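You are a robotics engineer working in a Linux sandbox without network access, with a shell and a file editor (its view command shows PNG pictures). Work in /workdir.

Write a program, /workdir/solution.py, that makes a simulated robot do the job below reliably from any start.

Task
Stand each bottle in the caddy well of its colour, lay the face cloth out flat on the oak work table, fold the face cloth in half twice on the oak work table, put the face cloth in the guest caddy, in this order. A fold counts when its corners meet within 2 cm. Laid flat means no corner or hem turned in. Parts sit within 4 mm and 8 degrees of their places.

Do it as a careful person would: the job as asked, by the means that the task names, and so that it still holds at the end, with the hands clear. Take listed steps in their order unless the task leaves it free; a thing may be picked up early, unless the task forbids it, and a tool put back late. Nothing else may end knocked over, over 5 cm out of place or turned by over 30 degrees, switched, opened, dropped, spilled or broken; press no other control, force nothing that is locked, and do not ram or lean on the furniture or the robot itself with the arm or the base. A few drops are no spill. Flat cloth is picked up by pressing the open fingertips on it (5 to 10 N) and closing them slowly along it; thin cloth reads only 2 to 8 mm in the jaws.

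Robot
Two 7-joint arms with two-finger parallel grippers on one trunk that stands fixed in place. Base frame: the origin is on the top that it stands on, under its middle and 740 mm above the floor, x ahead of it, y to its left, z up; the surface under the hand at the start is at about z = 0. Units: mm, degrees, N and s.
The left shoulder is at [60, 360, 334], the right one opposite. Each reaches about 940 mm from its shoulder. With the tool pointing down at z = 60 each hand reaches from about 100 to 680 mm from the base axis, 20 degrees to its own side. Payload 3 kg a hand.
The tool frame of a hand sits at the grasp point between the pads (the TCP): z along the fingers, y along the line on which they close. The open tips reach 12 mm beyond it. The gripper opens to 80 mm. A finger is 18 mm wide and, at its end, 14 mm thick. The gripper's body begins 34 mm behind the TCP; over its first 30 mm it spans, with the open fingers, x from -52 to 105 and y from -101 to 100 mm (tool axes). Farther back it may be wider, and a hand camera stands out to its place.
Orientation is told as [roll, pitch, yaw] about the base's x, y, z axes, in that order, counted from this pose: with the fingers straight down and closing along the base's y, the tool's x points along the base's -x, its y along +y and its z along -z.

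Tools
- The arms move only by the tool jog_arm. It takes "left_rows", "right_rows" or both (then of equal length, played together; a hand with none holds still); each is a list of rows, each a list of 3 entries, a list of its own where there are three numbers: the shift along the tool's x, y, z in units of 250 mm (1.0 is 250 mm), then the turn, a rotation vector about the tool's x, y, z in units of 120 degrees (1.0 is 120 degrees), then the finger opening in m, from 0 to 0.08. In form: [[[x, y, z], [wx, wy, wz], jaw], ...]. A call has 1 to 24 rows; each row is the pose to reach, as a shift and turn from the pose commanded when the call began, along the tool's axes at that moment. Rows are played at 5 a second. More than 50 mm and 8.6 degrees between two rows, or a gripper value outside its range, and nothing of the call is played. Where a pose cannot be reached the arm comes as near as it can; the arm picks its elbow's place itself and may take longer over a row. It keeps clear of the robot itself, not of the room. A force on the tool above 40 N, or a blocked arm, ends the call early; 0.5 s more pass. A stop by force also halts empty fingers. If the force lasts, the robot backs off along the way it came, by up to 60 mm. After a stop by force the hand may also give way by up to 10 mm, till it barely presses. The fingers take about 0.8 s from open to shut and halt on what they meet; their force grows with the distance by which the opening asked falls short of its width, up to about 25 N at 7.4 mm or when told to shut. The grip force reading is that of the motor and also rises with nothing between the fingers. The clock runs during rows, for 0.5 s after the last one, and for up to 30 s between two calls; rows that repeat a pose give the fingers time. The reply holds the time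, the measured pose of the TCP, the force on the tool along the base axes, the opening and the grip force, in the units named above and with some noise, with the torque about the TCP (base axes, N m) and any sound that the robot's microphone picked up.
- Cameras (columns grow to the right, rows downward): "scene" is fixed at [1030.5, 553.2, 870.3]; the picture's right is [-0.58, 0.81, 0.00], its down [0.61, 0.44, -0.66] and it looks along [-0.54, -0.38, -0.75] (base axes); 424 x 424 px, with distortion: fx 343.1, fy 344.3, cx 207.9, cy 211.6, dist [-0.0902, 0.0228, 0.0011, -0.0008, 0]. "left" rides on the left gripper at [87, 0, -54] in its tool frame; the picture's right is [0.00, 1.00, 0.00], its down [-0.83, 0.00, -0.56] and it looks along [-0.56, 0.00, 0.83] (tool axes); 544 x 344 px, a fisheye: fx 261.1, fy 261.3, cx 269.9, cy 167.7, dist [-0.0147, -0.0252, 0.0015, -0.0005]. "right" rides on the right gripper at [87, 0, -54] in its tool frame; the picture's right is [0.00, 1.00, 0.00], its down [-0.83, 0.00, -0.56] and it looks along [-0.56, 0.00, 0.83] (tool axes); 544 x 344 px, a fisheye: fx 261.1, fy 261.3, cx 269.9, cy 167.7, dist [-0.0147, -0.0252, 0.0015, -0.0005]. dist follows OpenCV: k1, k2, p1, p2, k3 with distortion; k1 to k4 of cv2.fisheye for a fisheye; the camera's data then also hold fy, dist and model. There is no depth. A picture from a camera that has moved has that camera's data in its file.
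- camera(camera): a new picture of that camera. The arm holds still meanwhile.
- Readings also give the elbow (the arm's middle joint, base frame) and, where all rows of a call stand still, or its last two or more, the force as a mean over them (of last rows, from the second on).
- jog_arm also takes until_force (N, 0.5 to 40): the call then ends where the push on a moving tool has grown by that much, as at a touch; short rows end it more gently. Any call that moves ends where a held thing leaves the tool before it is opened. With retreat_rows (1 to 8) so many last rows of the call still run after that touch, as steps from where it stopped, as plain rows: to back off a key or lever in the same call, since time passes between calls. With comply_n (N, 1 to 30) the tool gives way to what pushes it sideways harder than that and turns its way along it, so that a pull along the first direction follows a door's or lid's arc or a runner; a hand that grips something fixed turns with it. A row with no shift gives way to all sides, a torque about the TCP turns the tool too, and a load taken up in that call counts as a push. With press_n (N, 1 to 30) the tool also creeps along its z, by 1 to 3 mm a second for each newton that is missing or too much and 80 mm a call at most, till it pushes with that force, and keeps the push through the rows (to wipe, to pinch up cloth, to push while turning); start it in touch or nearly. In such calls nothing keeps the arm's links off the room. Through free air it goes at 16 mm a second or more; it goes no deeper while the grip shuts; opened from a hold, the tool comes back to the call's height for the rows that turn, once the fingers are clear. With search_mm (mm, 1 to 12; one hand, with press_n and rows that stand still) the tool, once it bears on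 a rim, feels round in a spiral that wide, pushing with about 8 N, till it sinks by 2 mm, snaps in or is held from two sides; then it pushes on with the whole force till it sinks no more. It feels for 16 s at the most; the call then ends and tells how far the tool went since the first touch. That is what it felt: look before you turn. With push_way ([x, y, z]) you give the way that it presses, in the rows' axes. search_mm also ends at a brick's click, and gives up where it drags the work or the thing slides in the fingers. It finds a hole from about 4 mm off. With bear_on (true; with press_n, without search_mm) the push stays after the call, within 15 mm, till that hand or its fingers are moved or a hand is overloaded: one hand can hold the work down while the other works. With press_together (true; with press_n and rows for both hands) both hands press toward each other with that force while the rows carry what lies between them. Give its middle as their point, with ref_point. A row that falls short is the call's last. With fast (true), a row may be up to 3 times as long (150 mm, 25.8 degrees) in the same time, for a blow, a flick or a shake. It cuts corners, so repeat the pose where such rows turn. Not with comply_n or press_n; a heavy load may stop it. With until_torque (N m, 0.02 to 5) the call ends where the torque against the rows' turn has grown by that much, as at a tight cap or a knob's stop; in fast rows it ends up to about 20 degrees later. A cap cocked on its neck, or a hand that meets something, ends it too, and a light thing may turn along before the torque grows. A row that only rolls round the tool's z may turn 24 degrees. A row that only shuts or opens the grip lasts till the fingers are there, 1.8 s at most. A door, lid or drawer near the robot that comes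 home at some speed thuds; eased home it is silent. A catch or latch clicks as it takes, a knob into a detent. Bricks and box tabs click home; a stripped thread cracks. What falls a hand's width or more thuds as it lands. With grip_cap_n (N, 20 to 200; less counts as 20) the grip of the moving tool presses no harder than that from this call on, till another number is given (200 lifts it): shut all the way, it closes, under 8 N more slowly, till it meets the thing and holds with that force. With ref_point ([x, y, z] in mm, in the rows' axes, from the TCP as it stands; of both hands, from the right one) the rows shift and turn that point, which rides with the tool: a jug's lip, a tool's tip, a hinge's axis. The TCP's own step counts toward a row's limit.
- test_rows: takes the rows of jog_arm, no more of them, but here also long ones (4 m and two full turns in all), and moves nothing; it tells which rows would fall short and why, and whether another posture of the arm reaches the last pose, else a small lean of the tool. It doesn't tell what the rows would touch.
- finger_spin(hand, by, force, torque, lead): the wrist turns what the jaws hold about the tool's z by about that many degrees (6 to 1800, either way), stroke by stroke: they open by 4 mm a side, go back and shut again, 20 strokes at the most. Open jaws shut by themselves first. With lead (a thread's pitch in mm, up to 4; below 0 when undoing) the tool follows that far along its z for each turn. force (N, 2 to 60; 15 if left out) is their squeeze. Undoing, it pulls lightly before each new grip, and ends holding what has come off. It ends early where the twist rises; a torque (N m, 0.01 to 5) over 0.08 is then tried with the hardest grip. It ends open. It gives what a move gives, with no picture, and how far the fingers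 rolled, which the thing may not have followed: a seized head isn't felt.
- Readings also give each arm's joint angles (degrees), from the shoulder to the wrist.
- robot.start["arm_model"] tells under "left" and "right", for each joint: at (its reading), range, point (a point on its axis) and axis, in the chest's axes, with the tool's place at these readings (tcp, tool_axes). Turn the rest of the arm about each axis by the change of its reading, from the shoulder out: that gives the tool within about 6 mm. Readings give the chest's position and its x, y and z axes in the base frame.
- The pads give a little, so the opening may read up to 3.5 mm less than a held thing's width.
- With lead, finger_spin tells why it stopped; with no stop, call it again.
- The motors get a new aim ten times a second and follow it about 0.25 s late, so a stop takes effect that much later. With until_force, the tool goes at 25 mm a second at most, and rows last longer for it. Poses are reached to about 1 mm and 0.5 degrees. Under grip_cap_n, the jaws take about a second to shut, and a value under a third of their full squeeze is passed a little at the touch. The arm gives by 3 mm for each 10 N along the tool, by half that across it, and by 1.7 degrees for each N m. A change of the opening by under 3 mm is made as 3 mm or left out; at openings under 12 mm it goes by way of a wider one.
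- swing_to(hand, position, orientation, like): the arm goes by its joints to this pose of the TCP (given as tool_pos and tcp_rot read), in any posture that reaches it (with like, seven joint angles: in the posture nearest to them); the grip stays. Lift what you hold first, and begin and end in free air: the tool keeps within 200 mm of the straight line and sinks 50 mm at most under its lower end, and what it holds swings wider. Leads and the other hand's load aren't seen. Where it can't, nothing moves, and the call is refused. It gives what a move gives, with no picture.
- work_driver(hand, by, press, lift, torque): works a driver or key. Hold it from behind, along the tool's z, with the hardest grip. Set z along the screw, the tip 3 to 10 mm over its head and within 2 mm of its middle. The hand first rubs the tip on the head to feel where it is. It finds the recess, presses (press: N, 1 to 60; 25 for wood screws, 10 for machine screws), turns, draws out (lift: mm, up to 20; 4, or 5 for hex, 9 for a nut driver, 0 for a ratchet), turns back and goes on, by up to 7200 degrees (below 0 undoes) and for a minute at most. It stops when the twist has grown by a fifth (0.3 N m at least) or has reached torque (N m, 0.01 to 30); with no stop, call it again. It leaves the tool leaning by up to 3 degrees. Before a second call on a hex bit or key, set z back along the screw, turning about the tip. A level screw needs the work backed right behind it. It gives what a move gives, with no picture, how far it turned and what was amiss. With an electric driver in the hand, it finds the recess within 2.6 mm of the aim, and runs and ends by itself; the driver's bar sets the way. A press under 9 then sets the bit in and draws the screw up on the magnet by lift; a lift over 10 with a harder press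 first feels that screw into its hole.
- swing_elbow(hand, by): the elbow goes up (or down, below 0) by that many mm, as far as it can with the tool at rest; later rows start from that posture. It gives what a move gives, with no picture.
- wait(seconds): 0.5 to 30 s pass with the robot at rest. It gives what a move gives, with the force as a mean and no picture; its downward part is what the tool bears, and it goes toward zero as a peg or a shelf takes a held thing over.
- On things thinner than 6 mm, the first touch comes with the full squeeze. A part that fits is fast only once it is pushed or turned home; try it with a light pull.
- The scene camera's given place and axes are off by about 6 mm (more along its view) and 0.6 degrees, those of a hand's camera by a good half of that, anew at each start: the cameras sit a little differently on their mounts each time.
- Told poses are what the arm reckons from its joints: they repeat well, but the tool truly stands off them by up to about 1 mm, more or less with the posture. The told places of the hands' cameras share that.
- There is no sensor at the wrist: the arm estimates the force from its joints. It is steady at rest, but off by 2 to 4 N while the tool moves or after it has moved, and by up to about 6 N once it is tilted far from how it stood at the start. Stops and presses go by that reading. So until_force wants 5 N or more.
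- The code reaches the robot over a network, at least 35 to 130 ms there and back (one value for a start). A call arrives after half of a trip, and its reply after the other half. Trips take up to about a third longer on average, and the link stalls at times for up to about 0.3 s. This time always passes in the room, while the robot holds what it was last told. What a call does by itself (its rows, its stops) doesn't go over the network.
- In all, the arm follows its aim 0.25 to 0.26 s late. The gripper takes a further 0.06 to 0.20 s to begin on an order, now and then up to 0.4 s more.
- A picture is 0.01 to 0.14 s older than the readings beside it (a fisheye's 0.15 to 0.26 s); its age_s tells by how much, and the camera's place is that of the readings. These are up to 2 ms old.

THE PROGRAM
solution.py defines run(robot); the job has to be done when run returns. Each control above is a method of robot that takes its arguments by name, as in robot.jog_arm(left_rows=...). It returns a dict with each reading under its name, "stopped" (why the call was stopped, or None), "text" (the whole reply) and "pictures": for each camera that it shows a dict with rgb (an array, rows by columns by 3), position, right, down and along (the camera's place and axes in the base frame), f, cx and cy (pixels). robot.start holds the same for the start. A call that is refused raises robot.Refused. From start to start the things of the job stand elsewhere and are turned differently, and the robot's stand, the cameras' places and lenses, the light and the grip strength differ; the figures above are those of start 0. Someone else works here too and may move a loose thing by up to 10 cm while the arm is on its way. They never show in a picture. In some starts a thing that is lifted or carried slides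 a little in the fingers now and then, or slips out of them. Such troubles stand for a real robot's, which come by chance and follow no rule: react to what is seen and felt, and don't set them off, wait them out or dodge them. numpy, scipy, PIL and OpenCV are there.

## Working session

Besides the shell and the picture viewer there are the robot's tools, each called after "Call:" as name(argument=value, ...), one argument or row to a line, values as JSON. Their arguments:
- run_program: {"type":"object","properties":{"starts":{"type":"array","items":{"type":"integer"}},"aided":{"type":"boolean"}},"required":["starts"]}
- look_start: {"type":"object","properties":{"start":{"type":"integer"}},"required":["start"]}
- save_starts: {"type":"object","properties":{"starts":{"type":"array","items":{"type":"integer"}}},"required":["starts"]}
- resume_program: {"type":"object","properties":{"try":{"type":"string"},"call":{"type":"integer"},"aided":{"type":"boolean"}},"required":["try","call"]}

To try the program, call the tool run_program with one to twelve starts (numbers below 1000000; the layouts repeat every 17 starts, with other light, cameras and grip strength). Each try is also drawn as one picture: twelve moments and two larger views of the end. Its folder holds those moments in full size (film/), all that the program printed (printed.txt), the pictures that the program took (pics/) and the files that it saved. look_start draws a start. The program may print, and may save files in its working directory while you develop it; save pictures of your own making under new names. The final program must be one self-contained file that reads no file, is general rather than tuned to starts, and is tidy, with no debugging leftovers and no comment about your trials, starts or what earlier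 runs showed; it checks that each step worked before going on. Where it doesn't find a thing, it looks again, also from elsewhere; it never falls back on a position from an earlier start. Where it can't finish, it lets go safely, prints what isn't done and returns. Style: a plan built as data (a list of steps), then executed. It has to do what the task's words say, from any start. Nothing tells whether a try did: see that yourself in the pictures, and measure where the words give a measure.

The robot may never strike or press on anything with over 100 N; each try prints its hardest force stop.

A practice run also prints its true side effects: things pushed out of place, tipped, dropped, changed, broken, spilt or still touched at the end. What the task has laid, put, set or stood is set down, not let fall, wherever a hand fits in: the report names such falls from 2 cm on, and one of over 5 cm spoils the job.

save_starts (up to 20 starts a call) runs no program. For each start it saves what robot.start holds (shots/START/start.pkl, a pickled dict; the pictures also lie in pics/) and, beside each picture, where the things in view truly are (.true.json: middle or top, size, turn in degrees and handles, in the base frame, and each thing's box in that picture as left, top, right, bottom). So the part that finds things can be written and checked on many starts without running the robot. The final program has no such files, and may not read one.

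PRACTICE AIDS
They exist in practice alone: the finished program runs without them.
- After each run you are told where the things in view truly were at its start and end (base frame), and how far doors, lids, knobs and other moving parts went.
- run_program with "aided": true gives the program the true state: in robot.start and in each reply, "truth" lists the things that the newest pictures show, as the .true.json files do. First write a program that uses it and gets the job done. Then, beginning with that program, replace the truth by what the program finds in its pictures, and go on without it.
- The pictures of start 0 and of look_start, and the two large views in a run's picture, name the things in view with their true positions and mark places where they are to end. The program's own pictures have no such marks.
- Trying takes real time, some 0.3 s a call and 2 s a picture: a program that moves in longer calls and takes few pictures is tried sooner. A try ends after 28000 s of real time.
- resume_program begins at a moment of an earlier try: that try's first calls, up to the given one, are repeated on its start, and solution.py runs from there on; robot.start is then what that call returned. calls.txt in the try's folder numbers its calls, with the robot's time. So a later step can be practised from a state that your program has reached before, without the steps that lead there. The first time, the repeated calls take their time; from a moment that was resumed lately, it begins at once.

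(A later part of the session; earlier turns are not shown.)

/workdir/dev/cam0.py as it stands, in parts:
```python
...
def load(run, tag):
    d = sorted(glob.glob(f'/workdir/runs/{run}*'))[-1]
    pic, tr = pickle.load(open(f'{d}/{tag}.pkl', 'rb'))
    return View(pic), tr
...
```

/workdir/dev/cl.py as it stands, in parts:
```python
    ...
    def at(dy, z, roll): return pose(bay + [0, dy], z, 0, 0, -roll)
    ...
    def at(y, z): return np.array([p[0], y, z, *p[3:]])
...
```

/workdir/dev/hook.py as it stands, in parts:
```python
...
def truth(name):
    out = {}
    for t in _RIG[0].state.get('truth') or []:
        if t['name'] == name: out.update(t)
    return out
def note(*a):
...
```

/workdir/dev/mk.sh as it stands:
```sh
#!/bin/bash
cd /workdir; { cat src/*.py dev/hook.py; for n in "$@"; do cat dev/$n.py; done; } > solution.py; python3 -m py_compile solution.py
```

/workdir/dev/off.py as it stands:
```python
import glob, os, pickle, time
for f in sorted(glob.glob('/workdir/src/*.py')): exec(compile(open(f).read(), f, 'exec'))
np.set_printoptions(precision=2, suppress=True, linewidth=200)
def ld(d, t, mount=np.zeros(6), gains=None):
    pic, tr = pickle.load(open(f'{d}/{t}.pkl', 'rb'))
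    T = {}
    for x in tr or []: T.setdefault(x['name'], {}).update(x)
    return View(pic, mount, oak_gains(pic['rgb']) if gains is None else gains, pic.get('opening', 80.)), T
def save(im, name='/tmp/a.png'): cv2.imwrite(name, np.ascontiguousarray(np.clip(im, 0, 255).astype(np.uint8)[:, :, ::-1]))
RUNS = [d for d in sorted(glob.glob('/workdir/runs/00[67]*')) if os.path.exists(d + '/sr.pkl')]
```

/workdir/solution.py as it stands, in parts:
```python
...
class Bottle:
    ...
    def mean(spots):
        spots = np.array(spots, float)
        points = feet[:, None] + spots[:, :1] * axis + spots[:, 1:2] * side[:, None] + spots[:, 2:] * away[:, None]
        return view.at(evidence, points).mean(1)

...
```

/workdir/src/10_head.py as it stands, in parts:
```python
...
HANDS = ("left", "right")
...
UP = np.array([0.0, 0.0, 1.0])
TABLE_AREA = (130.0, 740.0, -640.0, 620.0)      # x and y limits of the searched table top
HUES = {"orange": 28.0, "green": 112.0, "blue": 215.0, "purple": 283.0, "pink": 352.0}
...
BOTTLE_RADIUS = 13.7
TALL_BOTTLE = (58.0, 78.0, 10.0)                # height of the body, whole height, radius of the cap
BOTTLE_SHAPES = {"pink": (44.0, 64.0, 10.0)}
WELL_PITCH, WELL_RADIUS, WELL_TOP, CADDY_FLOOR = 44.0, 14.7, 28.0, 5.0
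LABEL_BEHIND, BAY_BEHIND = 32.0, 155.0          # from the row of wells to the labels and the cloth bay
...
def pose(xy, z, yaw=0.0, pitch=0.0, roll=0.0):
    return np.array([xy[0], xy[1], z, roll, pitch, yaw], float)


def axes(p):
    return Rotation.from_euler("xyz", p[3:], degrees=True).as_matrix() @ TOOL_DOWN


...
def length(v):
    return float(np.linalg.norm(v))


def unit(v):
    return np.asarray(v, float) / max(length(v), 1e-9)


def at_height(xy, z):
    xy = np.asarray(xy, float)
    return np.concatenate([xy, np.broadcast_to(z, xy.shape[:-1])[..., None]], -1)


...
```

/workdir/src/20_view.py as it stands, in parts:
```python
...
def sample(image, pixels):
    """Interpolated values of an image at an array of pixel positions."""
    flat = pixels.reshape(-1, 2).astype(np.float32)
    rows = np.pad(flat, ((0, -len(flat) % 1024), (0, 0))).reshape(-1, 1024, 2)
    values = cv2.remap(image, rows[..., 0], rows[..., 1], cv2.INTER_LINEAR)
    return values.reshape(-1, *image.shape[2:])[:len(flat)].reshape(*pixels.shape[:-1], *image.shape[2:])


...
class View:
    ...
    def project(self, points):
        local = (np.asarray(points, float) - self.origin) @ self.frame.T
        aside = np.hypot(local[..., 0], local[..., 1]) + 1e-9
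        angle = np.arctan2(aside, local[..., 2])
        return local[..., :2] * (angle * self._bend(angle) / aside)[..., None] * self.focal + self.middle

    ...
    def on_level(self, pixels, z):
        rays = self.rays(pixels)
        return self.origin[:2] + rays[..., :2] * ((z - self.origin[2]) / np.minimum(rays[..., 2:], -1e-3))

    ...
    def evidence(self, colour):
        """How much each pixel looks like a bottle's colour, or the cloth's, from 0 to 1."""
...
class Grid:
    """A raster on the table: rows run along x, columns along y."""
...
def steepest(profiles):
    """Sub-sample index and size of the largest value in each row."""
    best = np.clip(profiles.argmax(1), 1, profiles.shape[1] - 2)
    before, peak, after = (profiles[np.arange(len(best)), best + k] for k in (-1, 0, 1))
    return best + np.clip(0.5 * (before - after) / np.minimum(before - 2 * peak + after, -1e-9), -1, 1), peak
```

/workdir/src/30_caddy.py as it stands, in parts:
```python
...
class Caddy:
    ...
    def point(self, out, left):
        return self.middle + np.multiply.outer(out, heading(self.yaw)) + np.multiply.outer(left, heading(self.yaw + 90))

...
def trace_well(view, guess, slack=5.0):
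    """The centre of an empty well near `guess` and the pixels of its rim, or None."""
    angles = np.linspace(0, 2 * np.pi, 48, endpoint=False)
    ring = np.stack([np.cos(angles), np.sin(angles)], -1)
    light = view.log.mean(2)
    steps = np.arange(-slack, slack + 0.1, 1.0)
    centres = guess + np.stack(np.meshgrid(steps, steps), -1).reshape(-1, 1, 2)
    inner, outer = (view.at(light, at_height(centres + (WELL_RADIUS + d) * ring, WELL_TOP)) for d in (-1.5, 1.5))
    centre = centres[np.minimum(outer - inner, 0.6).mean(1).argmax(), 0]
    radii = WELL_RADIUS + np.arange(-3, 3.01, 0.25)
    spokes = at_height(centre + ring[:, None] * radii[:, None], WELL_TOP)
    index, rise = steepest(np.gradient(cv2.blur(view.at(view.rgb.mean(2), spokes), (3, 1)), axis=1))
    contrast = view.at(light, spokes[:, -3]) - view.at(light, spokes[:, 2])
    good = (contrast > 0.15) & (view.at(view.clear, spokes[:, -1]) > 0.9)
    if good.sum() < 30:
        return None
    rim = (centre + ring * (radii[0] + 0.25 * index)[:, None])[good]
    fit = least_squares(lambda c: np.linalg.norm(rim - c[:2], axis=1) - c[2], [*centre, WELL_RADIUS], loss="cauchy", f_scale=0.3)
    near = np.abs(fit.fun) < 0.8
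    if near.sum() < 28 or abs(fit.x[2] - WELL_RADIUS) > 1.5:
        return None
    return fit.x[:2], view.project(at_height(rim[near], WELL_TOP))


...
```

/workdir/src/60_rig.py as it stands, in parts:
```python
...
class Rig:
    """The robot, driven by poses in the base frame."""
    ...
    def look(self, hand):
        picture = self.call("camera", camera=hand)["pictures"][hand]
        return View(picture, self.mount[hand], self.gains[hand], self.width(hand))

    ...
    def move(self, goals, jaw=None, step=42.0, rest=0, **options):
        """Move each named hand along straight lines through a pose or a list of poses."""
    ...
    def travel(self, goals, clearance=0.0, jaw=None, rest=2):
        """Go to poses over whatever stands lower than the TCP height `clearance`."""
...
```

View /workdir/runs/009_start23/film.png

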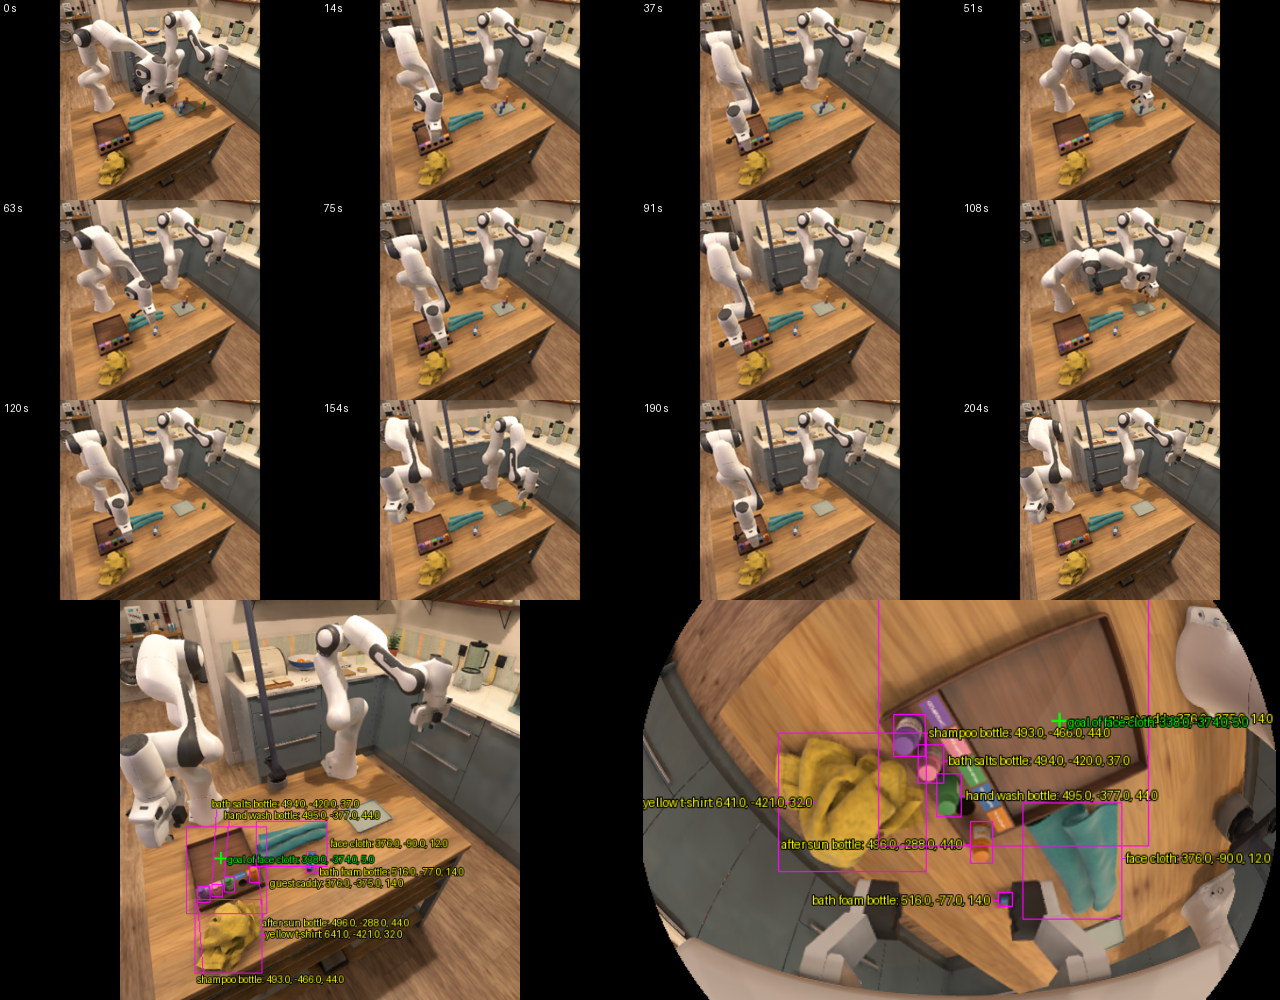

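```bash
cd /workdir; sed -n 36,44p runs/009_start23/calls.txt | cut -c1-150; cat > dev/l1.py <<'E'
def run(robot):
    robot.start['pictures'] = {h: dict(rgb=np.zeros((10, 10, 3), np.uint8)) for h in HANDS}
    r = Rig(robot)
    r.mount['right'] = np.array([0.5277, -1.39, -7.96, -0.268, -0.149, 0.211])
    for p in [pose((450, -60), 330, 0, 30), pose((516, -77), 130, 0, 0), pose((516, -77), 110, 90, 0), pose((516, -77), 150, 45, 25)]:
        r.travel({'right': p}, 150, jaw=80); r.look('right'); note('blue')
    print(truth('bath foam bottle'))
    for y, pt in ((0, -70), (45, -70), (90, -70)):
        here = r.pose('right'); g = pose((560, -20), 110, y, pt); back = axes(here).T
        rep = robot.test_rows(right_rows=[[(back @ (g[:3] - here[:3]) / 250).tolist(), (Rotation.from_matrix(back @ axes(g)).as_rotvec(degrees=True) / 120).tolist(), 0.08]])
        print(rep.keys(), rep['text'][:400])
E
dev/mk.sh l1
```

```text
36 58.5 s jog_arm
37 60.1 s jog_arm
38 60.2 s camera
39 63.1 s jog_arm
40 66.0 s jog_arm
41 66.1 s camera
42 67.4 s jog_arm
43 68.6 s jog_arm
44 69.8 s jog_arm
```

Call:
resume_program(
  try="009_start23",
  call=39,
  aided=true,
)

```text
start 23: the program ran to its end; ended at 77 s after 11 calls; force stops 0; side effects: none; picture: runs/016_start23/film.png
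truly, at the start (base frame, mm): after sun bottle middle [363.0, 325.0, 44.0], turned -102.0 degrees; bath foam bottle middle [443.0, 205.0, 44.0], turned -93.0 degrees; hand wash bottle middle [492.0, 422.0, 39.0], turned -167.0 degrees; bath salts bottle middle [363.0, 205.0, 37.0], turned -75.0 degrees; shampoo bottle middle [403.0, 265.0, 44.0], turned -66.0 degrees; face cloth middle [376.0, -90.0, 12.0], its own corners [[428.0, 26.0, 3.0], [343.0, 78.0, 3.0], [289.0, -205.0, 10.0], [402.0, -256.0, 6.0]], 42% lying open; oak work table top [353.0, -50.0, 0.0], turned -90.0 degrees; guest caddy top [340.0, -375.0, 5.0], turned -90.0 degrees; toiletries tray middle [403.0, 265.0, 6.0], turned -90.0 degrees; guest caddy middle [378.0, -375.0, 14.0], turned -90.0 degrees
truly, at the end (base frame, mm): after sun bottle middle [363.0, 325.0, 44.0], turned -102.0 degrees; bath foam bottle middle [516.0, -77.0, 14.0], turned -126.0 degrees; hand wash bottle middle [492.0, 422.0, 39.0], turned -167.0 degrees; bath salts bottle middle [497.0, -418.0, 37.0], turned -75.0 degrees; shampoo bottle middle [403.0, 265.0, 44.0], turned -66.0 degrees; face cloth middle [376.0, -90.0, 12.0], its own corners [[428.0, 26.0, 3.0], [343.0, 78.0, 3.0], [289.0, -205.0, 10.0], [402.0, -256.0, 6.0]], 42% lying open; oak work table top [353.0, -50.0, 0.0], turned -90.0 degrees; guest caddy top [341.0, -375.0, 5.0], turned -90.0 degrees; clock case tray middle [553.0, -140.0, -180.0], turned -90.0 degrees; guest caddy middle [378.0, -375.0, 14.0], turned -90.0 degrees; yellow t-shirt middle [641.0, -421.0, 32.0], its own corners (two of the hem, then the upper outer ends) [[562.0, -425.0, 1.0], [634.0, -417.0, 1.0], [690.0, -519.0, 1.0], [586.0, -344.0, 1.0]], the middle of its top edge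 [725.0, -443.0, 5.0], 20% lying open; toiletries tray middle [403.0, 265.0, 6.0], turned -90.0 degrees
{'name': 'bath foam bottle', 'centre': [516.0, -77.0, 14.0], 'size': [28.0, 28.0, 78.0], 'yaw': -126.0, 'tilt': 90, 'foot_top_z': [-1.0, 29.0]}
dict_keys(['stopped', 'text', 'every row is in reach', 'truth', 'pictures']) every row is in reach
dict_keys(['stopped', 'text', 'every row is in reach', 'truth', 'pictures']) every row is in reach
dict_keys(['stopped', 'text', 'every row is in reach', 'truth', 'pictures']) every row is in reach
```

```bash
cd /workdir; python3 - <<'E'
from PIL import Image
W=Image.new('RGB',(1088,688))
for i in range(4): W.paste(Image.open(f'runs/016_start23/my_p{i+1:03d}.png'),(544*(i%2),344*(i//2)))
W.save('/tmp/a.png')
E
```

```text
(no output)
```

View /tmp/a.png

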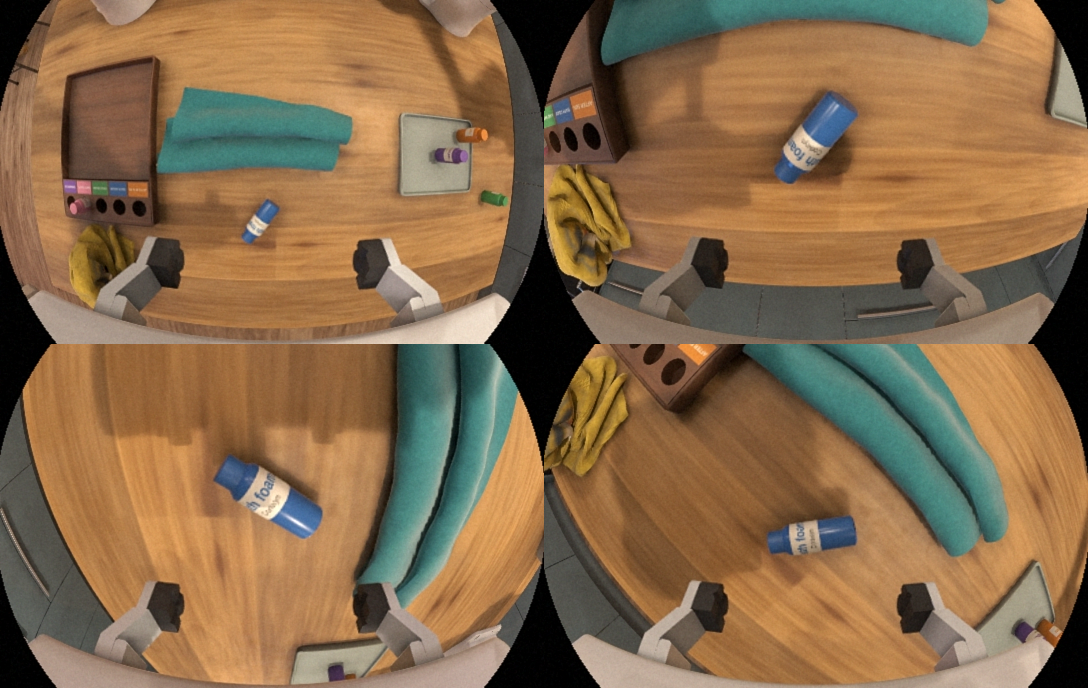

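```bash
cd /workdir; grep -E "pink" runs/009_start7/printed.txt | cut -c1-170 | sed -E 's/ +/ /g' | head -12; python3 - <<'E'
exec(open('dev/off.py').read())
m=np.array([0.5277, -1.39, -7.96, -0.268, -0.149, 0.211])
v,T=ld('runs/016_start23','p003',m)
c=np.array([516,-77,14.]); 
g=Grid((516-60,516+60,-77-60,-77+60),0.3)
a=v.at(v.picture['rgb'],at_height(g.xy,14.))
v7,T7=ld('runs/009_start7','p007')
b=cv2.resize(v7.picture['rgb'],(632,400))
e=cv2.resize(v7.evidence('pink'),(632,400))
save(np.vstack([np.hstack([a[:400,:400],b]),np.hstack([np.zeros((400,400,3)),np.dstack([e*255]*3)])]))
E
```

```text
[16s w26 c10 p5] calib [ 1.37 -4.03 -0.55 0.03 -0.39 -0.23] Caddy(middle=array([ 445.8 , -424.94]), yaw=np.float64(0.02174625938171226), colours=['purple', 'pink', 'gree
[21s w33 c12 p6] survey pink 0.47 [310. 156. 3.] TRUE [313.0, 155.0] 5.0 tilt 0
[28s w40 c15 p7] survey pink 0.81 [314. 156. 3.] TRUE [313.0, 155.0] 5.0 tilt 0
[35s w49 c18 p8] hover pink 0.71 0.53 [313.15 186.45 -3.1 ] TRUE [313.0, 155.0] 5.0 tilt 0
[37s w52 c20 p9] hover pink 0.77 0.6 [329.85 180.75 -8.25] TRUE [313.0, 155.0] 5.0 tilt 0
[39s w55 c22 p10] hover pink 0.67 0.43 [327.83 156.52 12.65] TRUE [313.0, 155.0] 5.0 tilt 0
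[41s w59 c24 p11] hover pink 0.7 0.72 [327.84 177.38 -1.77] TRUE [313.0, 155.0] 5.0 tilt 0
[43s w62 c26 p12] hover pink 0.65 0.35 [341.21 161.24 3.18] TRUE [313.0, 155.0] 5.0 tilt 0
[44s w65 c28 p13] hover pink 0.51 0.47 [340.5 170.99 -8.26] TRUE [313.0, 155.0] 5.0 tilt 0
[57s w80 c36 p14] hover pink 0.81 0.99 [312.32 154.74 5.2 ] TRUE [313.0, 155.0] 5.0 tilt 0
[59s w84 c38 p15] hover pink 0.71 0.51 [313.61 177.76 12.34] TRUE [313.0, 155.0] 5.0 tilt 0
[60s w87 c40 p16] hover pink 0.72 0.5 [312.98 174.4 5.42] TRUE [313.0, 155.0] 5.0 tilt 0
```

View /tmp/a.png

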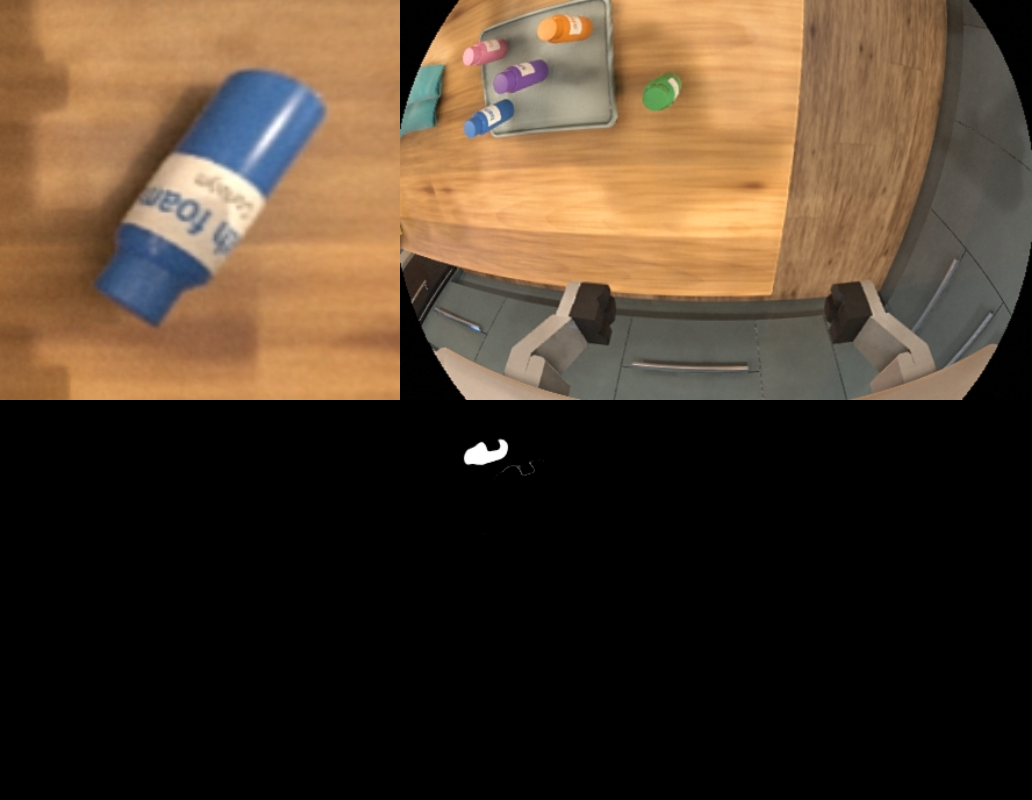

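```bash
cd /workdir; python3 - <<'E'
exec(open('dev/off.py').read())
rows=[]
for p in ('p008','p014'):
    pic,_=pickle.load(open(f'runs/009_start7/{p}.pkl','rb'))
    v,T=ld('runs/009_start7',p,pic['mount'],pic['gains']); print(pic['gains'],pic['hand'])
    rows.append(np.hstack([pic['rgb'],np.dstack([v.evidence('pink')*255,v.evidence('orange')*255,v.evidence('purple')*255])]))
    for z in (8,20,40,69):
        px=v.project(np.array([313,155-(13 if z<60 else 0),z])); print(z,px,sample(v.rgb,px[None]),sample(v.hue,px[None]),sample(v.saturation,px[None]))
save(np.vstack(rows))
E
```

```text
[1.   1.03 0.96] right
8 [263.81 129.22] [[181.33 100.01  95.77]] [7.] [0.49]
20 [263.57 137.56] [[241.34 162.62 142.17]] [17.33] [0.43]
40 [263.11 154.11] [[254.34 210.08 173.23]] [33.5] [0.34]
69 [262.68 206.35] [[253.19 144.1  147.73]] [2.98] [0.44]
[1.   1.03 0.96] right
8 [319.55 125.78] [[196.53 107.21 103.66]] [6.32] [0.49]
20 [322.82 133.91] [[239.99 166.99 140.19]] [20.79] [0.44]
40 [329.15 150.08] [[253.58 189.58 146.24]] [28.61] [0.44]
69 [328.13 200.99] [[254.96 142.02 147.69]] [1.82] [0.44]
```

View /tmp/a.png

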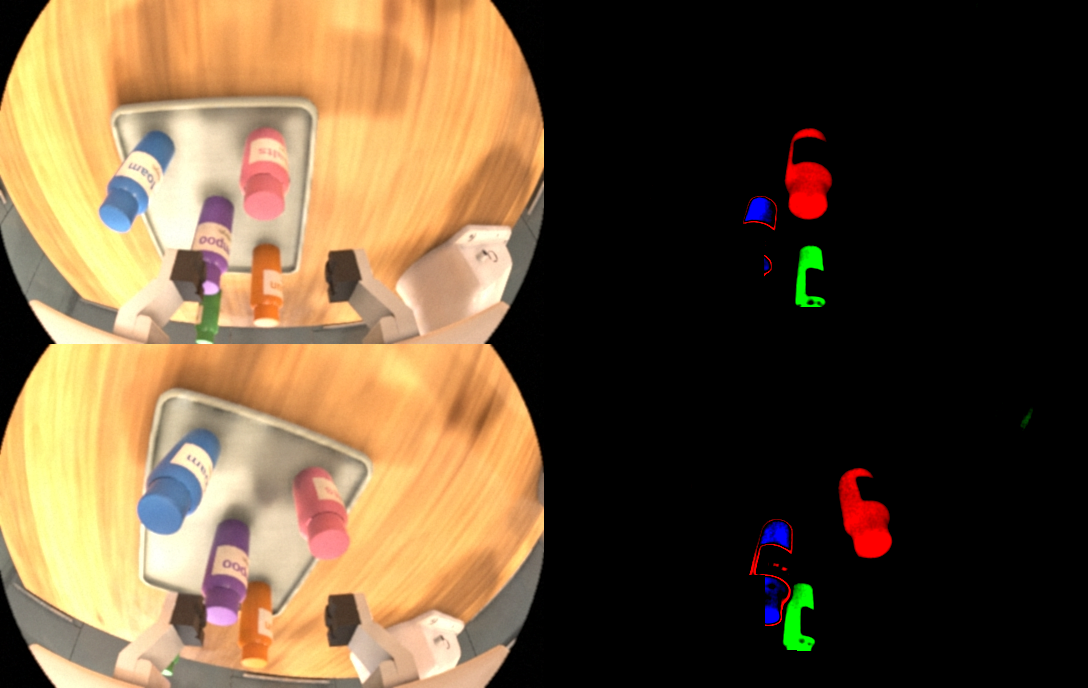

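```bash
cd /workdir; cp -r src src_old; cat > src/40_bottle.py <<'E'


# ---------------------------------------------------------------- the bottles

@dataclass
class Bottle:
    colour: str
    foot: np.ndarray        # the middle of its bottom
    axis: np.ndarray        # from the bottom toward the cap

    @property
    def shape(self):
        """Height of the body, whole height and the cap's radius."""
        return BOTTLE_SHAPES.get(self.colour, TALL_BOTTLE)

    @property
    def upright(self):
        return self.axis[2] > 0.9

    @property
    def middle(self):
        return self.foot + self.axis * self.shape[1] / 2

    def skin(self):
        """Rings of points round its bottom, waist, shoulder and cap."""
        body, height, cap = self.shape
        side = unit(np.cross(self.axis, (1.0, 0.0, 0.0) if self.upright else UP))
        ring = circle(16) @ [side, np.cross(self.axis, side)]
        levels = ((0.0, BOTTLE_RADIUS), (body / 2, BOTTLE_RADIUS), (body, BOTTLE_RADIUS), (height, cap))
        return np.concatenate([self.foot + h * self.axis + radius * ring for h, radius in levels])

    def freedom(self, slack):
        """The ways in which a loose bottle may differ from this one.

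        Each is a shift of the foot, a change of the axis and the usual size of that move.
        """
        still, half = np.zeros(3), self.shape[1] / 2
        moves = [((1, 0, 0), still, slack), ((0, 1, 0), still, slack), (UP, still, 3.0 if self.upright else 10.0)]
        if not self.upright:
            side = unit(np.cross(UP, self.axis))
            moves += [(-half * side, side, 0.4), (-half * UP, UP, 0.08)]
        return moves

    def moved(self, moves, amounts):
        shifts, leans, _ = (np.array(column, float) for column in zip(*moves))
        return Bottle(self.colour, self.foot + amounts @ shifts, unit(self.axis + amounts @ leans))

    def in_tool(self, p):
        return Bottle(self.colour, axes(p).T @ (self.foot - p[:3]), axes(p).T @ self.axis)

    def in_room(self, p):
        return Bottle(self.colour, p[:3] + axes(p) @ self.foot, axes(p) @ self.axis)


def colour_patches(view, colour, caddy):
    """The pixels of each patch of a colour; parts that only a label divides count as one."""
    mask = (view.evidence(colour) > 0.5).astype(np.uint8)
    label = caddy.point(np.array([-16, -16, 16, 16]) - LABEL_BEHIND, np.array([-150, 150, 150, -150]))
    strip = np.concatenate([np.linspace(a, b, 12) for a, b in zip(label, np.roll(label, 1, 0))])
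    strip = at_height(strip, WELL_TOP)
    if ((strip - view.origin) @ view.frame[2] > 0).all():
        cv2.fillPoly(mask, [view.project(strip).round().astype(np.int32)], 0)
    mask = cv2.morphologyEx(mask, cv2.MORPH_OPEN, np.ones((3, 3)))
    gap = int(np.clip(26 * view.focal[0] / view.origin[2], 9, 45))
    count, patches = cv2.connectedComponents(cv2.dilate(mask, cv2.getStructuringElement(cv2.MORPH_ELLIPSE, (gap, gap))))
    pixels = [np.argwhere(patches * mask == k)[:, ::-1] for k in range(1, count)]
    return sorted((p for p in pixels if len(p) > 40), key=len)[-6:]


def find_bottle(view, colour, caddy):
    """Upright and lying bottles whose hulls fit a patch of the colour, as (score from 0 to 1, bottle), best first."""
    ways, candidates = circle(24), []
    height = BOTTLE_SHAPES.get(colour, TALL_BOTTLE)[1]
    for pixels in colour_patches(view, colour, caddy):
        hull = (pixels @ ways.T).max(0) + 0.5
        flat = view.on_level(pixels, BOTTLE_RADIUS)
        lengthwise = at_height(np.linalg.eigh(np.cov(flat.T))[1][:, 1], 0.0)
        guesses = [Bottle(colour, at_height(view.on_level(pixels.mean(0), height / 2), 3.0), UP)]
        guesses += [Bottle(colour, at_height(flat.mean(0), 16.0) - way * height / 2, way) for way in (lengthwise, -lengthwise)]
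        for guess in guesses:
            if not on_table(guess.middle):
                continue
            moves, scale = guess.freedom(100.0), length(guess.middle - view.origin) / view.focal[0]
            sizes = np.array([move[2] for move in moves])

            def misfit(amounts):
                reach = (view.project(guess.moved(moves, amounts).skin()) @ ways.T).max(0)
                return np.concatenate([(reach - hull) * scale, 2 * amounts / sizes])

            fit = least_squares(misfit, np.zeros(len(moves)), loss="soft_l1", x_scale=sizes, max_nfev=15)
            score = 1 - np.sum(1 - np.exp(-(fit.fun / (2 + scale)) ** 2)) / len(ways)
            candidates.append((score, guess.moved(moves, fit.x)))
    return sorted(candidates, key=lambda candidate: -candidate[0])


def rim_points(bottle, eye):
    """Points on the edges of a bottle that show from `eye`: height on the axis, radius, outward way, is a rim."""
    body, height, cap = bottle.shape
    to_eye = eye - bottle.foot
    eye_height = to_eye @ bottle.axis
    flat = to_eye - eye_height * bottle.axis
    toward = unit(flat)
    side = np.cross(bottle.axis, toward)
    limb = math.acos(min(BOTTLE_RADIUS / max(length(flat), 1e-6), 1.0))
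    full = np.linspace(0, 2 * np.pi, 28, endpoint=False)
    marks = [(0.0, BOTTLE_RADIUS, a, 1) for a in (full if eye_height < 0 else np.linspace(-0.85, 0.85, 16) * limb)]
    marks += [(h, BOTTLE_RADIUS, a, 0) for h in np.linspace(4, body - 4, 12) for a in (-limb, limb)]
    marks += [(height, cap, a, 1) for a in (full if eye_height > height else np.linspace(-1.2, 1.2, 12))]
    if not bottle.upright:
        marks += [(h, cap, a, 0) for h in np.linspace(height - 9, height - 2, 6) for a in (-limb, limb)]
    heights, radii, angles, rims = np.array(marks).T
    return heights, radii, np.outer(np.cos(angles), toward) + np.outer(np.sin(angles), side), rims > 0


def fit_bottle(view, bottle, moves, spans=(7, 4, 2.5)):
    """Fit a bottle's outline to the edges in a picture. Returns the share of it that was found, and the bottle."""
    sizes = np.array([move[2] for move in moves])
    amounts, found = np.zeros(len(moves)), 0.0
    for span in spans:
        guess = bottle.moved(moves, amounts)
        heights, radii, outward, rims = rim_points(guess, view.origin)
        around = outward * radii[:, None]
        points = guess.foot + np.outer(heights, guess.axis) + around
        pixels = view.project(points)
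        tangent = view.project(points + np.where(rims[:, None], np.cross(guess.axis, outward), guess.axis)) - pixels
        normal = tangent[:, ::-1] * [1, -1] / np.linalg.norm(tangent, axis=1, keepdims=True)
        steps = np.arange(-span, span + 0.01, 0.5)
        profiles = sample(np.sqrt(view.rgb), pixels[:, None] + normal[:, None] * steps[:, None])
        slope = np.gradient(profiles, axis=1)
        change = np.linalg.norm(slope - 0.6 * slope.mean(2, keepdims=True), axis=2)
        index, strength = steepest(change * np.exp(-0.5 * (steps / span) ** 2))
        visible = sample(view.clear, pixels) > 0.9
        used = visible & (strength > 0.06)
        if used.sum() < 12:
            return 0.0, guess
        edges = pixels + normal * (steps[0] + 0.5 * index)[:, None]

        def misfit(trial_amounts):
            trial = bottle.moved(moves, trial_amounts)
            off = ((view.project(trial.foot + np.outer(heights, trial.axis) + around) - edges) * normal).sum(1)
            return np.concatenate([off[used], trial_amounts / sizes])

        fit = least_squares(misfit, amounts, loss="cauchy", f_scale=span / 4)
        amounts, found = fit.x, (np.abs(fit.fun[:used.sum()]) < 1.2).sum() / visible.sum()
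    return found, bottle.moved(moves, amounts)
E
python3 - <<'E'
import re
s=open('/workdir/src/10_head.py').read()
s=s.replace('''def at_height(''','''def circle(count):
    angles = np.linspace(0, 2 * np.pi, count, endpoint=False)
    return np.stack([np.cos(angles), np.sin(angles)], -1)


def on_table(point):
    return TABLE_AREA[0] < point[0] < TABLE_AREA[1] and TABLE_AREA[2] < point[1] < TABLE_AREA[3]


def at_height(''')
open('/workdir/src/10_head.py','w').write(s)
s=open('/workdir/src/30_caddy.py').read()
s=s.replace('''    angles = np.linspace(0, 2 * np.pi, 48, endpoint=False)
    ring = np.stack([np.cos(angles), np.sin(angles)], -1)
''','''    ring = circle(48)
''')
open('/workdir/src/30_caddy.py','w').write(s)
E
cat > dev/t3.py <<'E'
exec(open('/workdir/dev/off.py').read())
import sys
NM = dict(orange='after sun', blue='bath foam', green='hand wash', pink='bath salts', purple='shampoo')
def cad(T, d):
    s = int(d.split('start')[-1]) % 17
    import json
    for f in glob.glob(f'/workdir/shots/{s}/pics/*.true.json'):
        for t in json.load(open(f))['things']:
            if t['name'] == 'guest caddy' and 'top' in t: return Caddy(np.array(t['top'][:2]) + [155.5, 0], 0., list(HUES))
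def items():
    for d in sorted(glob.glob('/workdir/runs/009*')) + ['/workdir/runs/016_start23']:
        for f in sorted(glob.glob(d + '/p0*.pkl')):
            pic, tr = pickle.load(open(f, 'rb'))
            v, T = ld(d, os.path.basename(f)[:-4], pic['mount'], pic['gains'] if '009' in d else None)
            yield d, f, pic, v, T
res = []
t0 = time.time()
for d, f, pic, v, T in items():
    if pic['opening'] < 45: continue
    c = cad(T, d)
    for col, nm in NM.items():
        t = T.get(nm + ' bottle')
        if not t: continue
        ctr = np.array(t['centre']); vis = v.at(v.clear, np.array([ctr + [0, 0, k] for k in ((-35, 0, 35) if t['tilt'] < 20 else (0, 0, 0))])).min() > 0.9 and (ctr - v.origin) @ v.frame[2] > 0
        cands = find_bottle(v, col, c)
        dist = length(ctr - v.origin); seated = ctr[1] < -200
        if not cands:
            if vis and not seated: print('MISS', f[-24:], col, int(dist))
            continue
        sc, b = cands[0]; err = length(b.middle[:2] - ctr[:2]); right = b.upright == (t['tilt'] < 20) and err < 12
        res.append((vis and not seated, right, sc, dist, err))
        if (vis and not seated and (not right or sc < 0.6)) or (not right and sc > 0.55 and not seated) or t['tilt'] > 20:
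            print(f[-24:], col, 'vis', vis, int(dist), [(round(s, 2), x.upright, int(length(x.middle[:2] - ctr[:2])), round(fit_bottle(v, x, x.freedom(8.))[0], 2)) for s, x in cands[:3]], (b.foot, b.axis) if t['tilt'] > 20 else '')
res = np.array(res, float); g = res[(res[:, 0] > 0) & (res[:, 1] > 0)]
print(len(res), len(g), np.percentile(g[:, 2], [0, 5, 25, 50]), np.percentile(g[:, 4], [50, 90, 100]), time.time() - t0)
E
python3 dev/t3.py 2>&1 | sed 's/np.float64//g; s/np.True_/T/g; s/np.False_/F/g' | cut -c1-210 | tail -70
```

```text
uns/009_start23/p011.pkl green vis False 341 [((0.79), F, 50, (0.7)), ((0.65), F, 39, (0.68)), ((0.46), T, 80, (0.77))] 
uns/009_start23/p011.pkl purple vis False 204 [((0.88), F, 30, (0.59)), ((0.81), F, 23, (0.78)), ((0.6), T, 31, (0.82))] 
uns/009_start23/p015.pkl orange vis False 200 [((0.67), F, 30, (0.8)), ((0.61), F, 37, (0.79)), ((0.55), T, 21, (0.74))] 
uns/009_start23/p019.pkl green vis False 264 [((0.77), F, 38, (0.83)), ((0.72), F, 18, (0.78)), ((0.64), T, 59, (0.8))] 
uns/009_start28/p001.pkl orange vis False 800 [((0.7), F, 719, (0.79)), ((0.68), F, 720, (0.89)), ((0.29), T, 717, (0.69))] 
uns/009_start28/p001.pkl blue vis False 692 [((0.78), F, 35, (0.98)), ((0.73), F, 37, (0.99)), ((0.47), T, 11, (1.0))] 
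uns/009_start28/p005.pkl orange vis False 748 [((0.63), F, 817, 0.0), ((0.43), F, 737, (0.47)), ((0.41), F, 811, (0.19))] 
uns/009_start28/p006.pkl orange vis True 395 [((0.92), F, 28, (0.92)), ((0.8), T, 41, (1.0)), ((0.79), F, 32, (0.75))] 
uns/009_start28/p006.pkl green vis True 459 [((0.97), F, 21, (0.92)), ((0.9), F, 29, (0.82)), ((0.87), T, 49, (0.69))] 
uns/009_start28/p007.pkl orange vis False 233 [((0.83), F, 11, (0.8)), ((0.63), F, 26, (0.68)), ((0.56), T, 19, (1.0))] 
uns/009_start28/p007.pkl purple vis False 188 [((0.67), F, 14, (0.7)), ((0.62), F, 25, (0.66)), ((0.59), T, 12, (1.0))] 
uns/009_start28/p011.pkl green vis False 320 [((0.85), F, 8, (0.85)), ((0.82), F, 2, (0.63)), ((0.45), T, 80, (1.0))] 
uns/009_start28/p011.pkl purple vis False 189 [((0.82), F, 32, (0.65)), ((0.74), F, 26, (0.73)), ((0.52), T, 29, (0.92))] 
uns/009_start28/p015.pkl orange vis False 186 [((0.78), F, 40, (0.69)), ((0.77), F, 30, (0.86)), ((0.46), T, 35, (0.65))] 
uns/009_start28/p015.pkl green vis False 264 [((0.87), F, 9, (0.78)), ((0.81), F, 22, (0.73)), ((0.72), T, 69, (0.98))] 
runs/009_start7/p001.pkl blue vis True 608 [((0.75), F, 46, (1.0)), ((0.74), T, 134, (0.85)), ((0.73), F, 55, (0.96))] 
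runs/009_start7/p005.pkl green vis False 838 [((0.73), F, 535, (0.28)), ((0.62), F, 542, (0.32)), ((0.28), T, 516, (0.47))] 
runs/009_start7/p006.pkl orange vis True 338 [((0.75), F, 39, (0.84)), ((0.71), T, 37, (0.97)), ((0.42), F, 38, (0.84))] 
runs/009_start7/p006.pkl blue vis True 282 [((0.56), F, 68, (0.66)), ((0.42), T, 16, (0.79)), ((0.11), F, 49, (0.54))] 
runs/009_start7/p006.pkl green vis True 389 [((0.95), F, 35, (0.96)), ((0.88), T, 28, (0.96)), ((0.86), F, 37, (0.91))] 
runs/009_start7/p006.pkl pink vis True 301 [((0.61), F, 47, (0.74)), ((0.51), T, 25, (0.99)), ((0.24), F, 35, (0.66))] 
runs/009_start7/p006.pkl purple vis True 303 [((0.81), F, 80, (0.83)), ((0.42), T, 89, (0.56)), ((0.26), F, 61, (0.66))] 
runs/009_start7/p007.pkl orange vis True 314 [((0.69), T, 16, (0.97)), ((0.68), F, 9, (0.75)), ((0.57), F, 39, (0.9))] 
runs/009_start7/p007.pkl blue vis True 387 [((0.94), F, 22, (0.9)), ((0.91), T, 9, (0.99)), ((0.91), F, 26, (0.95))] 
runs/009_start7/p007.pkl green vis True 290 [((0.8), F, 17, (0.84)), ((0.79), F, 19, (0.79)), ((0.74), T, 6, (0.85))] 
runs/009_start7/p007.pkl pink vis True 389 [((0.96), F, 19, (0.92)), ((0.94), F, 13, (0.86)), ((0.94), T, 3, (1.0))] 
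runs/009_start7/p007.pkl purple vis True 345 [((0.91), F, 19, (0.88)), ((0.91), T, 3, (0.97)), ((0.89), F, 26, (0.71))] 
runs/009_start7/p008.pkl orange vis False 242 [((0.78), F, 11, (0.77)), ((0.7), T, 50, (0.73)), ((0.6), F, 27, (0.79))] 
runs/009_start7/p008.pkl purple vis False 197 [((0.56), F, 83, (0.76)), ((0.39), T, 129, (0.6)), ((0.37), F, 49, (0.75))] 
runs/009_start7/p009.pkl orange vis True 212 [((0.86), T, 21, (0.74)), ((0.56), F, 15, (0.74)), ((0.52), F, 16, (0.77))] 
runs/009_start7/p009.pkl green vis False 311 [((0.8), F, 51, (0.69)), ((0.79), F, 78, (0.82)), ((0.34), T, 27, (1.0))] 
runs/009_start7/p010.pkl blue vis False 188 [((0.61), F, 51, (0.72)), ((0.6), F, 2, (0.72)), ((0.42), T, 7, (1.0))] 
runs/009_start7/p010.pkl pink vis True 142 [((0.69), F, 7, (0.74)), ((0.48), T, 30, (0.4)), ((0.35), F, 46, (0.47))] 
runs/009_start7/p011.pkl orange vis False 227 [((0.71), F, 104, (0.85)), ((0.5), F, 92, (0.74)), ((0.44), T, 59, (0.81))] 
runs/009_start7/p011.pkl pink vis True 150 [((0.42), F, 5, (0.57)), ((0.42), T, 11, (0.65)), ((0.31), F, 9, (0.62))] 
runs/009_start7/p011.pkl purple vis True 194 [((0.7), F, 25, (0.72)), ((0.66), T, 27, (0.79)), ((0.53), F, 28, (0.68))] 
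runs/009_start7/p012.pkl blue vis False 191 [((0.58), F, 26, (0.86)), ((0.52), F, 50, (0.72)), ((0.42), T, 8, (0.94))] 
runs/009_start7/p013.pkl orange vis True 200 [((0.86), T, 12, (0.97)), ((0.52), F, 9, (0.62)), ((0.51), F, 21, (0.76))] 
runs/009_start7/p013.pkl green vis False 302 [((0.65), F, 38, (0.74)), ((0.63), F, 61, (0.81)), ((0.48), T, 81, (0.88))] 
runs/009_start7/p013.pkl pink vis True 141 [((0.69), F, 9, (0.75)), ((0.47), T, 29, (0.54)), ((0.26), F, 50, (0.42))] 
runs/009_start7/p013.pkl purple vis False 177 [((0.57), F, 94, (0.78)), ((0.41), F, 71, (0.7)), ((0.28), T, 39, (0.6))] 
runs/009_start7/p014.pkl orange vis False 231 [((0.74), F, 21, (0.83)), ((0.72), T, 43, (0.64)), ((0.5), F, 33, (0.65))] 
runs/009_start7/p014.pkl purple vis False 177 [((0.67), T, 13, (0.96)), ((0.58), F, 24, (0.83)), ((0.52), F, 31, (0.7))] 
runs/009_start7/p015.pkl orange vis False 242 [((0.74), F, 17, (0.77)), ((0.67), T, 61, (0.95)), ((0.56), F, 30, (0.67))] 
runs/009_start7/p016.pkl orange vis False 223 [((0.82), T, 27, (0.98)), ((0.75), F, 9, (0.77)), ((0.54), F, 19, (0.73))] 
runs/009_start7/p017.pkl orange vis False 225 [((0.85), F, 10, (0.73)), ((0.84), T, 31, (0.59)), ((0.6), F, 20, (0.65))] 
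runs/009_start7/p017.pkl purple vis False 182 [((0.81), F, 79, (0.74)), ((0.47), F, 64, (0.69)), ((0.28), T, 8, (1.0))] 
runs/009_start7/p018.pkl orange vis False 228 [((0.83), F, 9, (0.79)), ((0.79), T, 40, (0.72)), ((0.6), F, 20, (0.73))] 
runs/009_start7/p018.pkl pink vis True 142 [((0.47), F, 11, (0.49)), ((0.43), F, 14, (0.49)), ((0.24), T, 5, (0.5))] 
runs/009_start7/p019.pkl orange vis False 233 [((0.79), F, 11, (0.78)), ((0.75), T, 48, (0.69)), ((0.57), F, 22, (0.73))] 
runs/009_start7/p019.pkl pink vis True 144 [((0.42), F, 10, (0.42)), ((0.37), T, 9, (0.53)), ((0.35), F, 13, (0.49))] 
runs/009_start7/p019.pkl purple vis False 189 [((0.75), F, 81, (0.75)), ((0.38), F, 37, (0.76)), ((0.37), T, 43, (1.0))] 
runs/009_start8/p001.pkl blue vis True 616 [((0.91), T, 20, (1.0)), ((0.9), F, 32, (0.89)), ((0.88), F, 23, (0.74))] 
runs/009_start8/p001.pkl purple vis False 664 [((0.89), F, 36, (0.81)), ((0.82), F, 31, (1.0)), ((0.43), T, 71, (1.0))] 
runs/009_start8/p003.pkl orange vis False 718 [((0.64), F, 826, (0.71)), ((0.64), F, 825, (0.61)), ((0.1), T, 793, (0.46))] 
runs/009_start8/p006.pkl orange vis True 340 [((0.73), F, 44, (0.88)), ((0.73), T, 27, (0.99)), ((0.49), F, 42, (0.72))] 
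runs/009_start8/p007.pkl orange vis True 238 [((0.88), T, 21, (0.98)), ((0.82), F, 10, (0.75)), ((0.59), F, 10, (0.64))] 
runs/009_start8/p007.pkl purple vis False 194 [((0.62), F, 26, (0.6)), ((0.49), F, 47, (0.69)), ((0.27), T, 69, (0.44))] 
runs/009_start8/p011.pkl green vis True 239 [((0.89), T, 16, (1.0)), ((0.86), F, 6, (0.75)), ((0.69), F, 12, (0.82))] 
runs/009_start8/p011.pkl purple vis False 194 [((0.75), F, 38, (0.67)), ((0.59), F, 44, (0.72)), ((0.44), T, 66, (0.72))] 
runs/009_start8/p012.pkl green vis False 248 [((0.87), F, 12, (0.79)), ((0.8), T, 31, (0.62)), ((0.66), F, 7, (0.63))] 
runs/009_start8/p016.pkl orange vis False 198 [((0.68), F, 33, (0.76)), ((0.6), F, 37, (0.74)), ((0.53), T, 22, (0.74))] 
uns/016_start23/p001.pkl orange vis True 544 [((0.91), F, 28, (0.9)), ((0.76), F, 35, (0.95)), ((0.72), T, 35, (1.0))] 
uns/016_start23/p001.pkl blue vis True 431 [((0.79), F, 12, (0.71)), ((0.68), F, 11, (0.87)), ((0.56), T, 27, (0.69))] (array([492.05, -61.36,  23.94]), array([ 0.43, -0.14, -0.89]))
uns/016_start23/p001.pkl green vis True 626 [((0.9), F, 30, (0.92)), ((0.88), F, 37, (0.88)), ((0.87), T, 43, (1.0))] 
uns/016_start23/p001.pkl purple vis True 502 [((0.94), F, 28, (0.92)), ((0.92), F, 33, (1.0)), ((0.92), T, 7, (0.99))] 
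uns/016_start23/p002.pkl blue vis True 198 [((0.95), F, 5, (0.88)), ((0.73), F, 2, (0.64)), ((0.21), T, 21, (0.43))] (array([490.19, -54.97,   5.62]), array([ 0.81, -0.59, -0.01]))
uns/016_start23/p003.pkl blue vis True 181 [((0.97), F, 3, (0.88)), ((0.73), F, 4, (0.54)), ((0.15), T, 22, (0.26))] (array([484.56, -50.51,   7.09]), array([ 0.81, -0.59,  0.01]))
uns/016_start23/p004.pkl blue vis True 236 [((0.79), T, 41, (0.6)), ((0.53), T, 22, (0.62)), ((0.5), F, 73, (0.82))] (array([569.84, -80.71, -76.  ]), array([-0.36, -0.2 ,  0.91]))
203 72 [0.78 0.83 0.91 0.95] [ 3.05  5.9  11.93] 21.954819917678833
```

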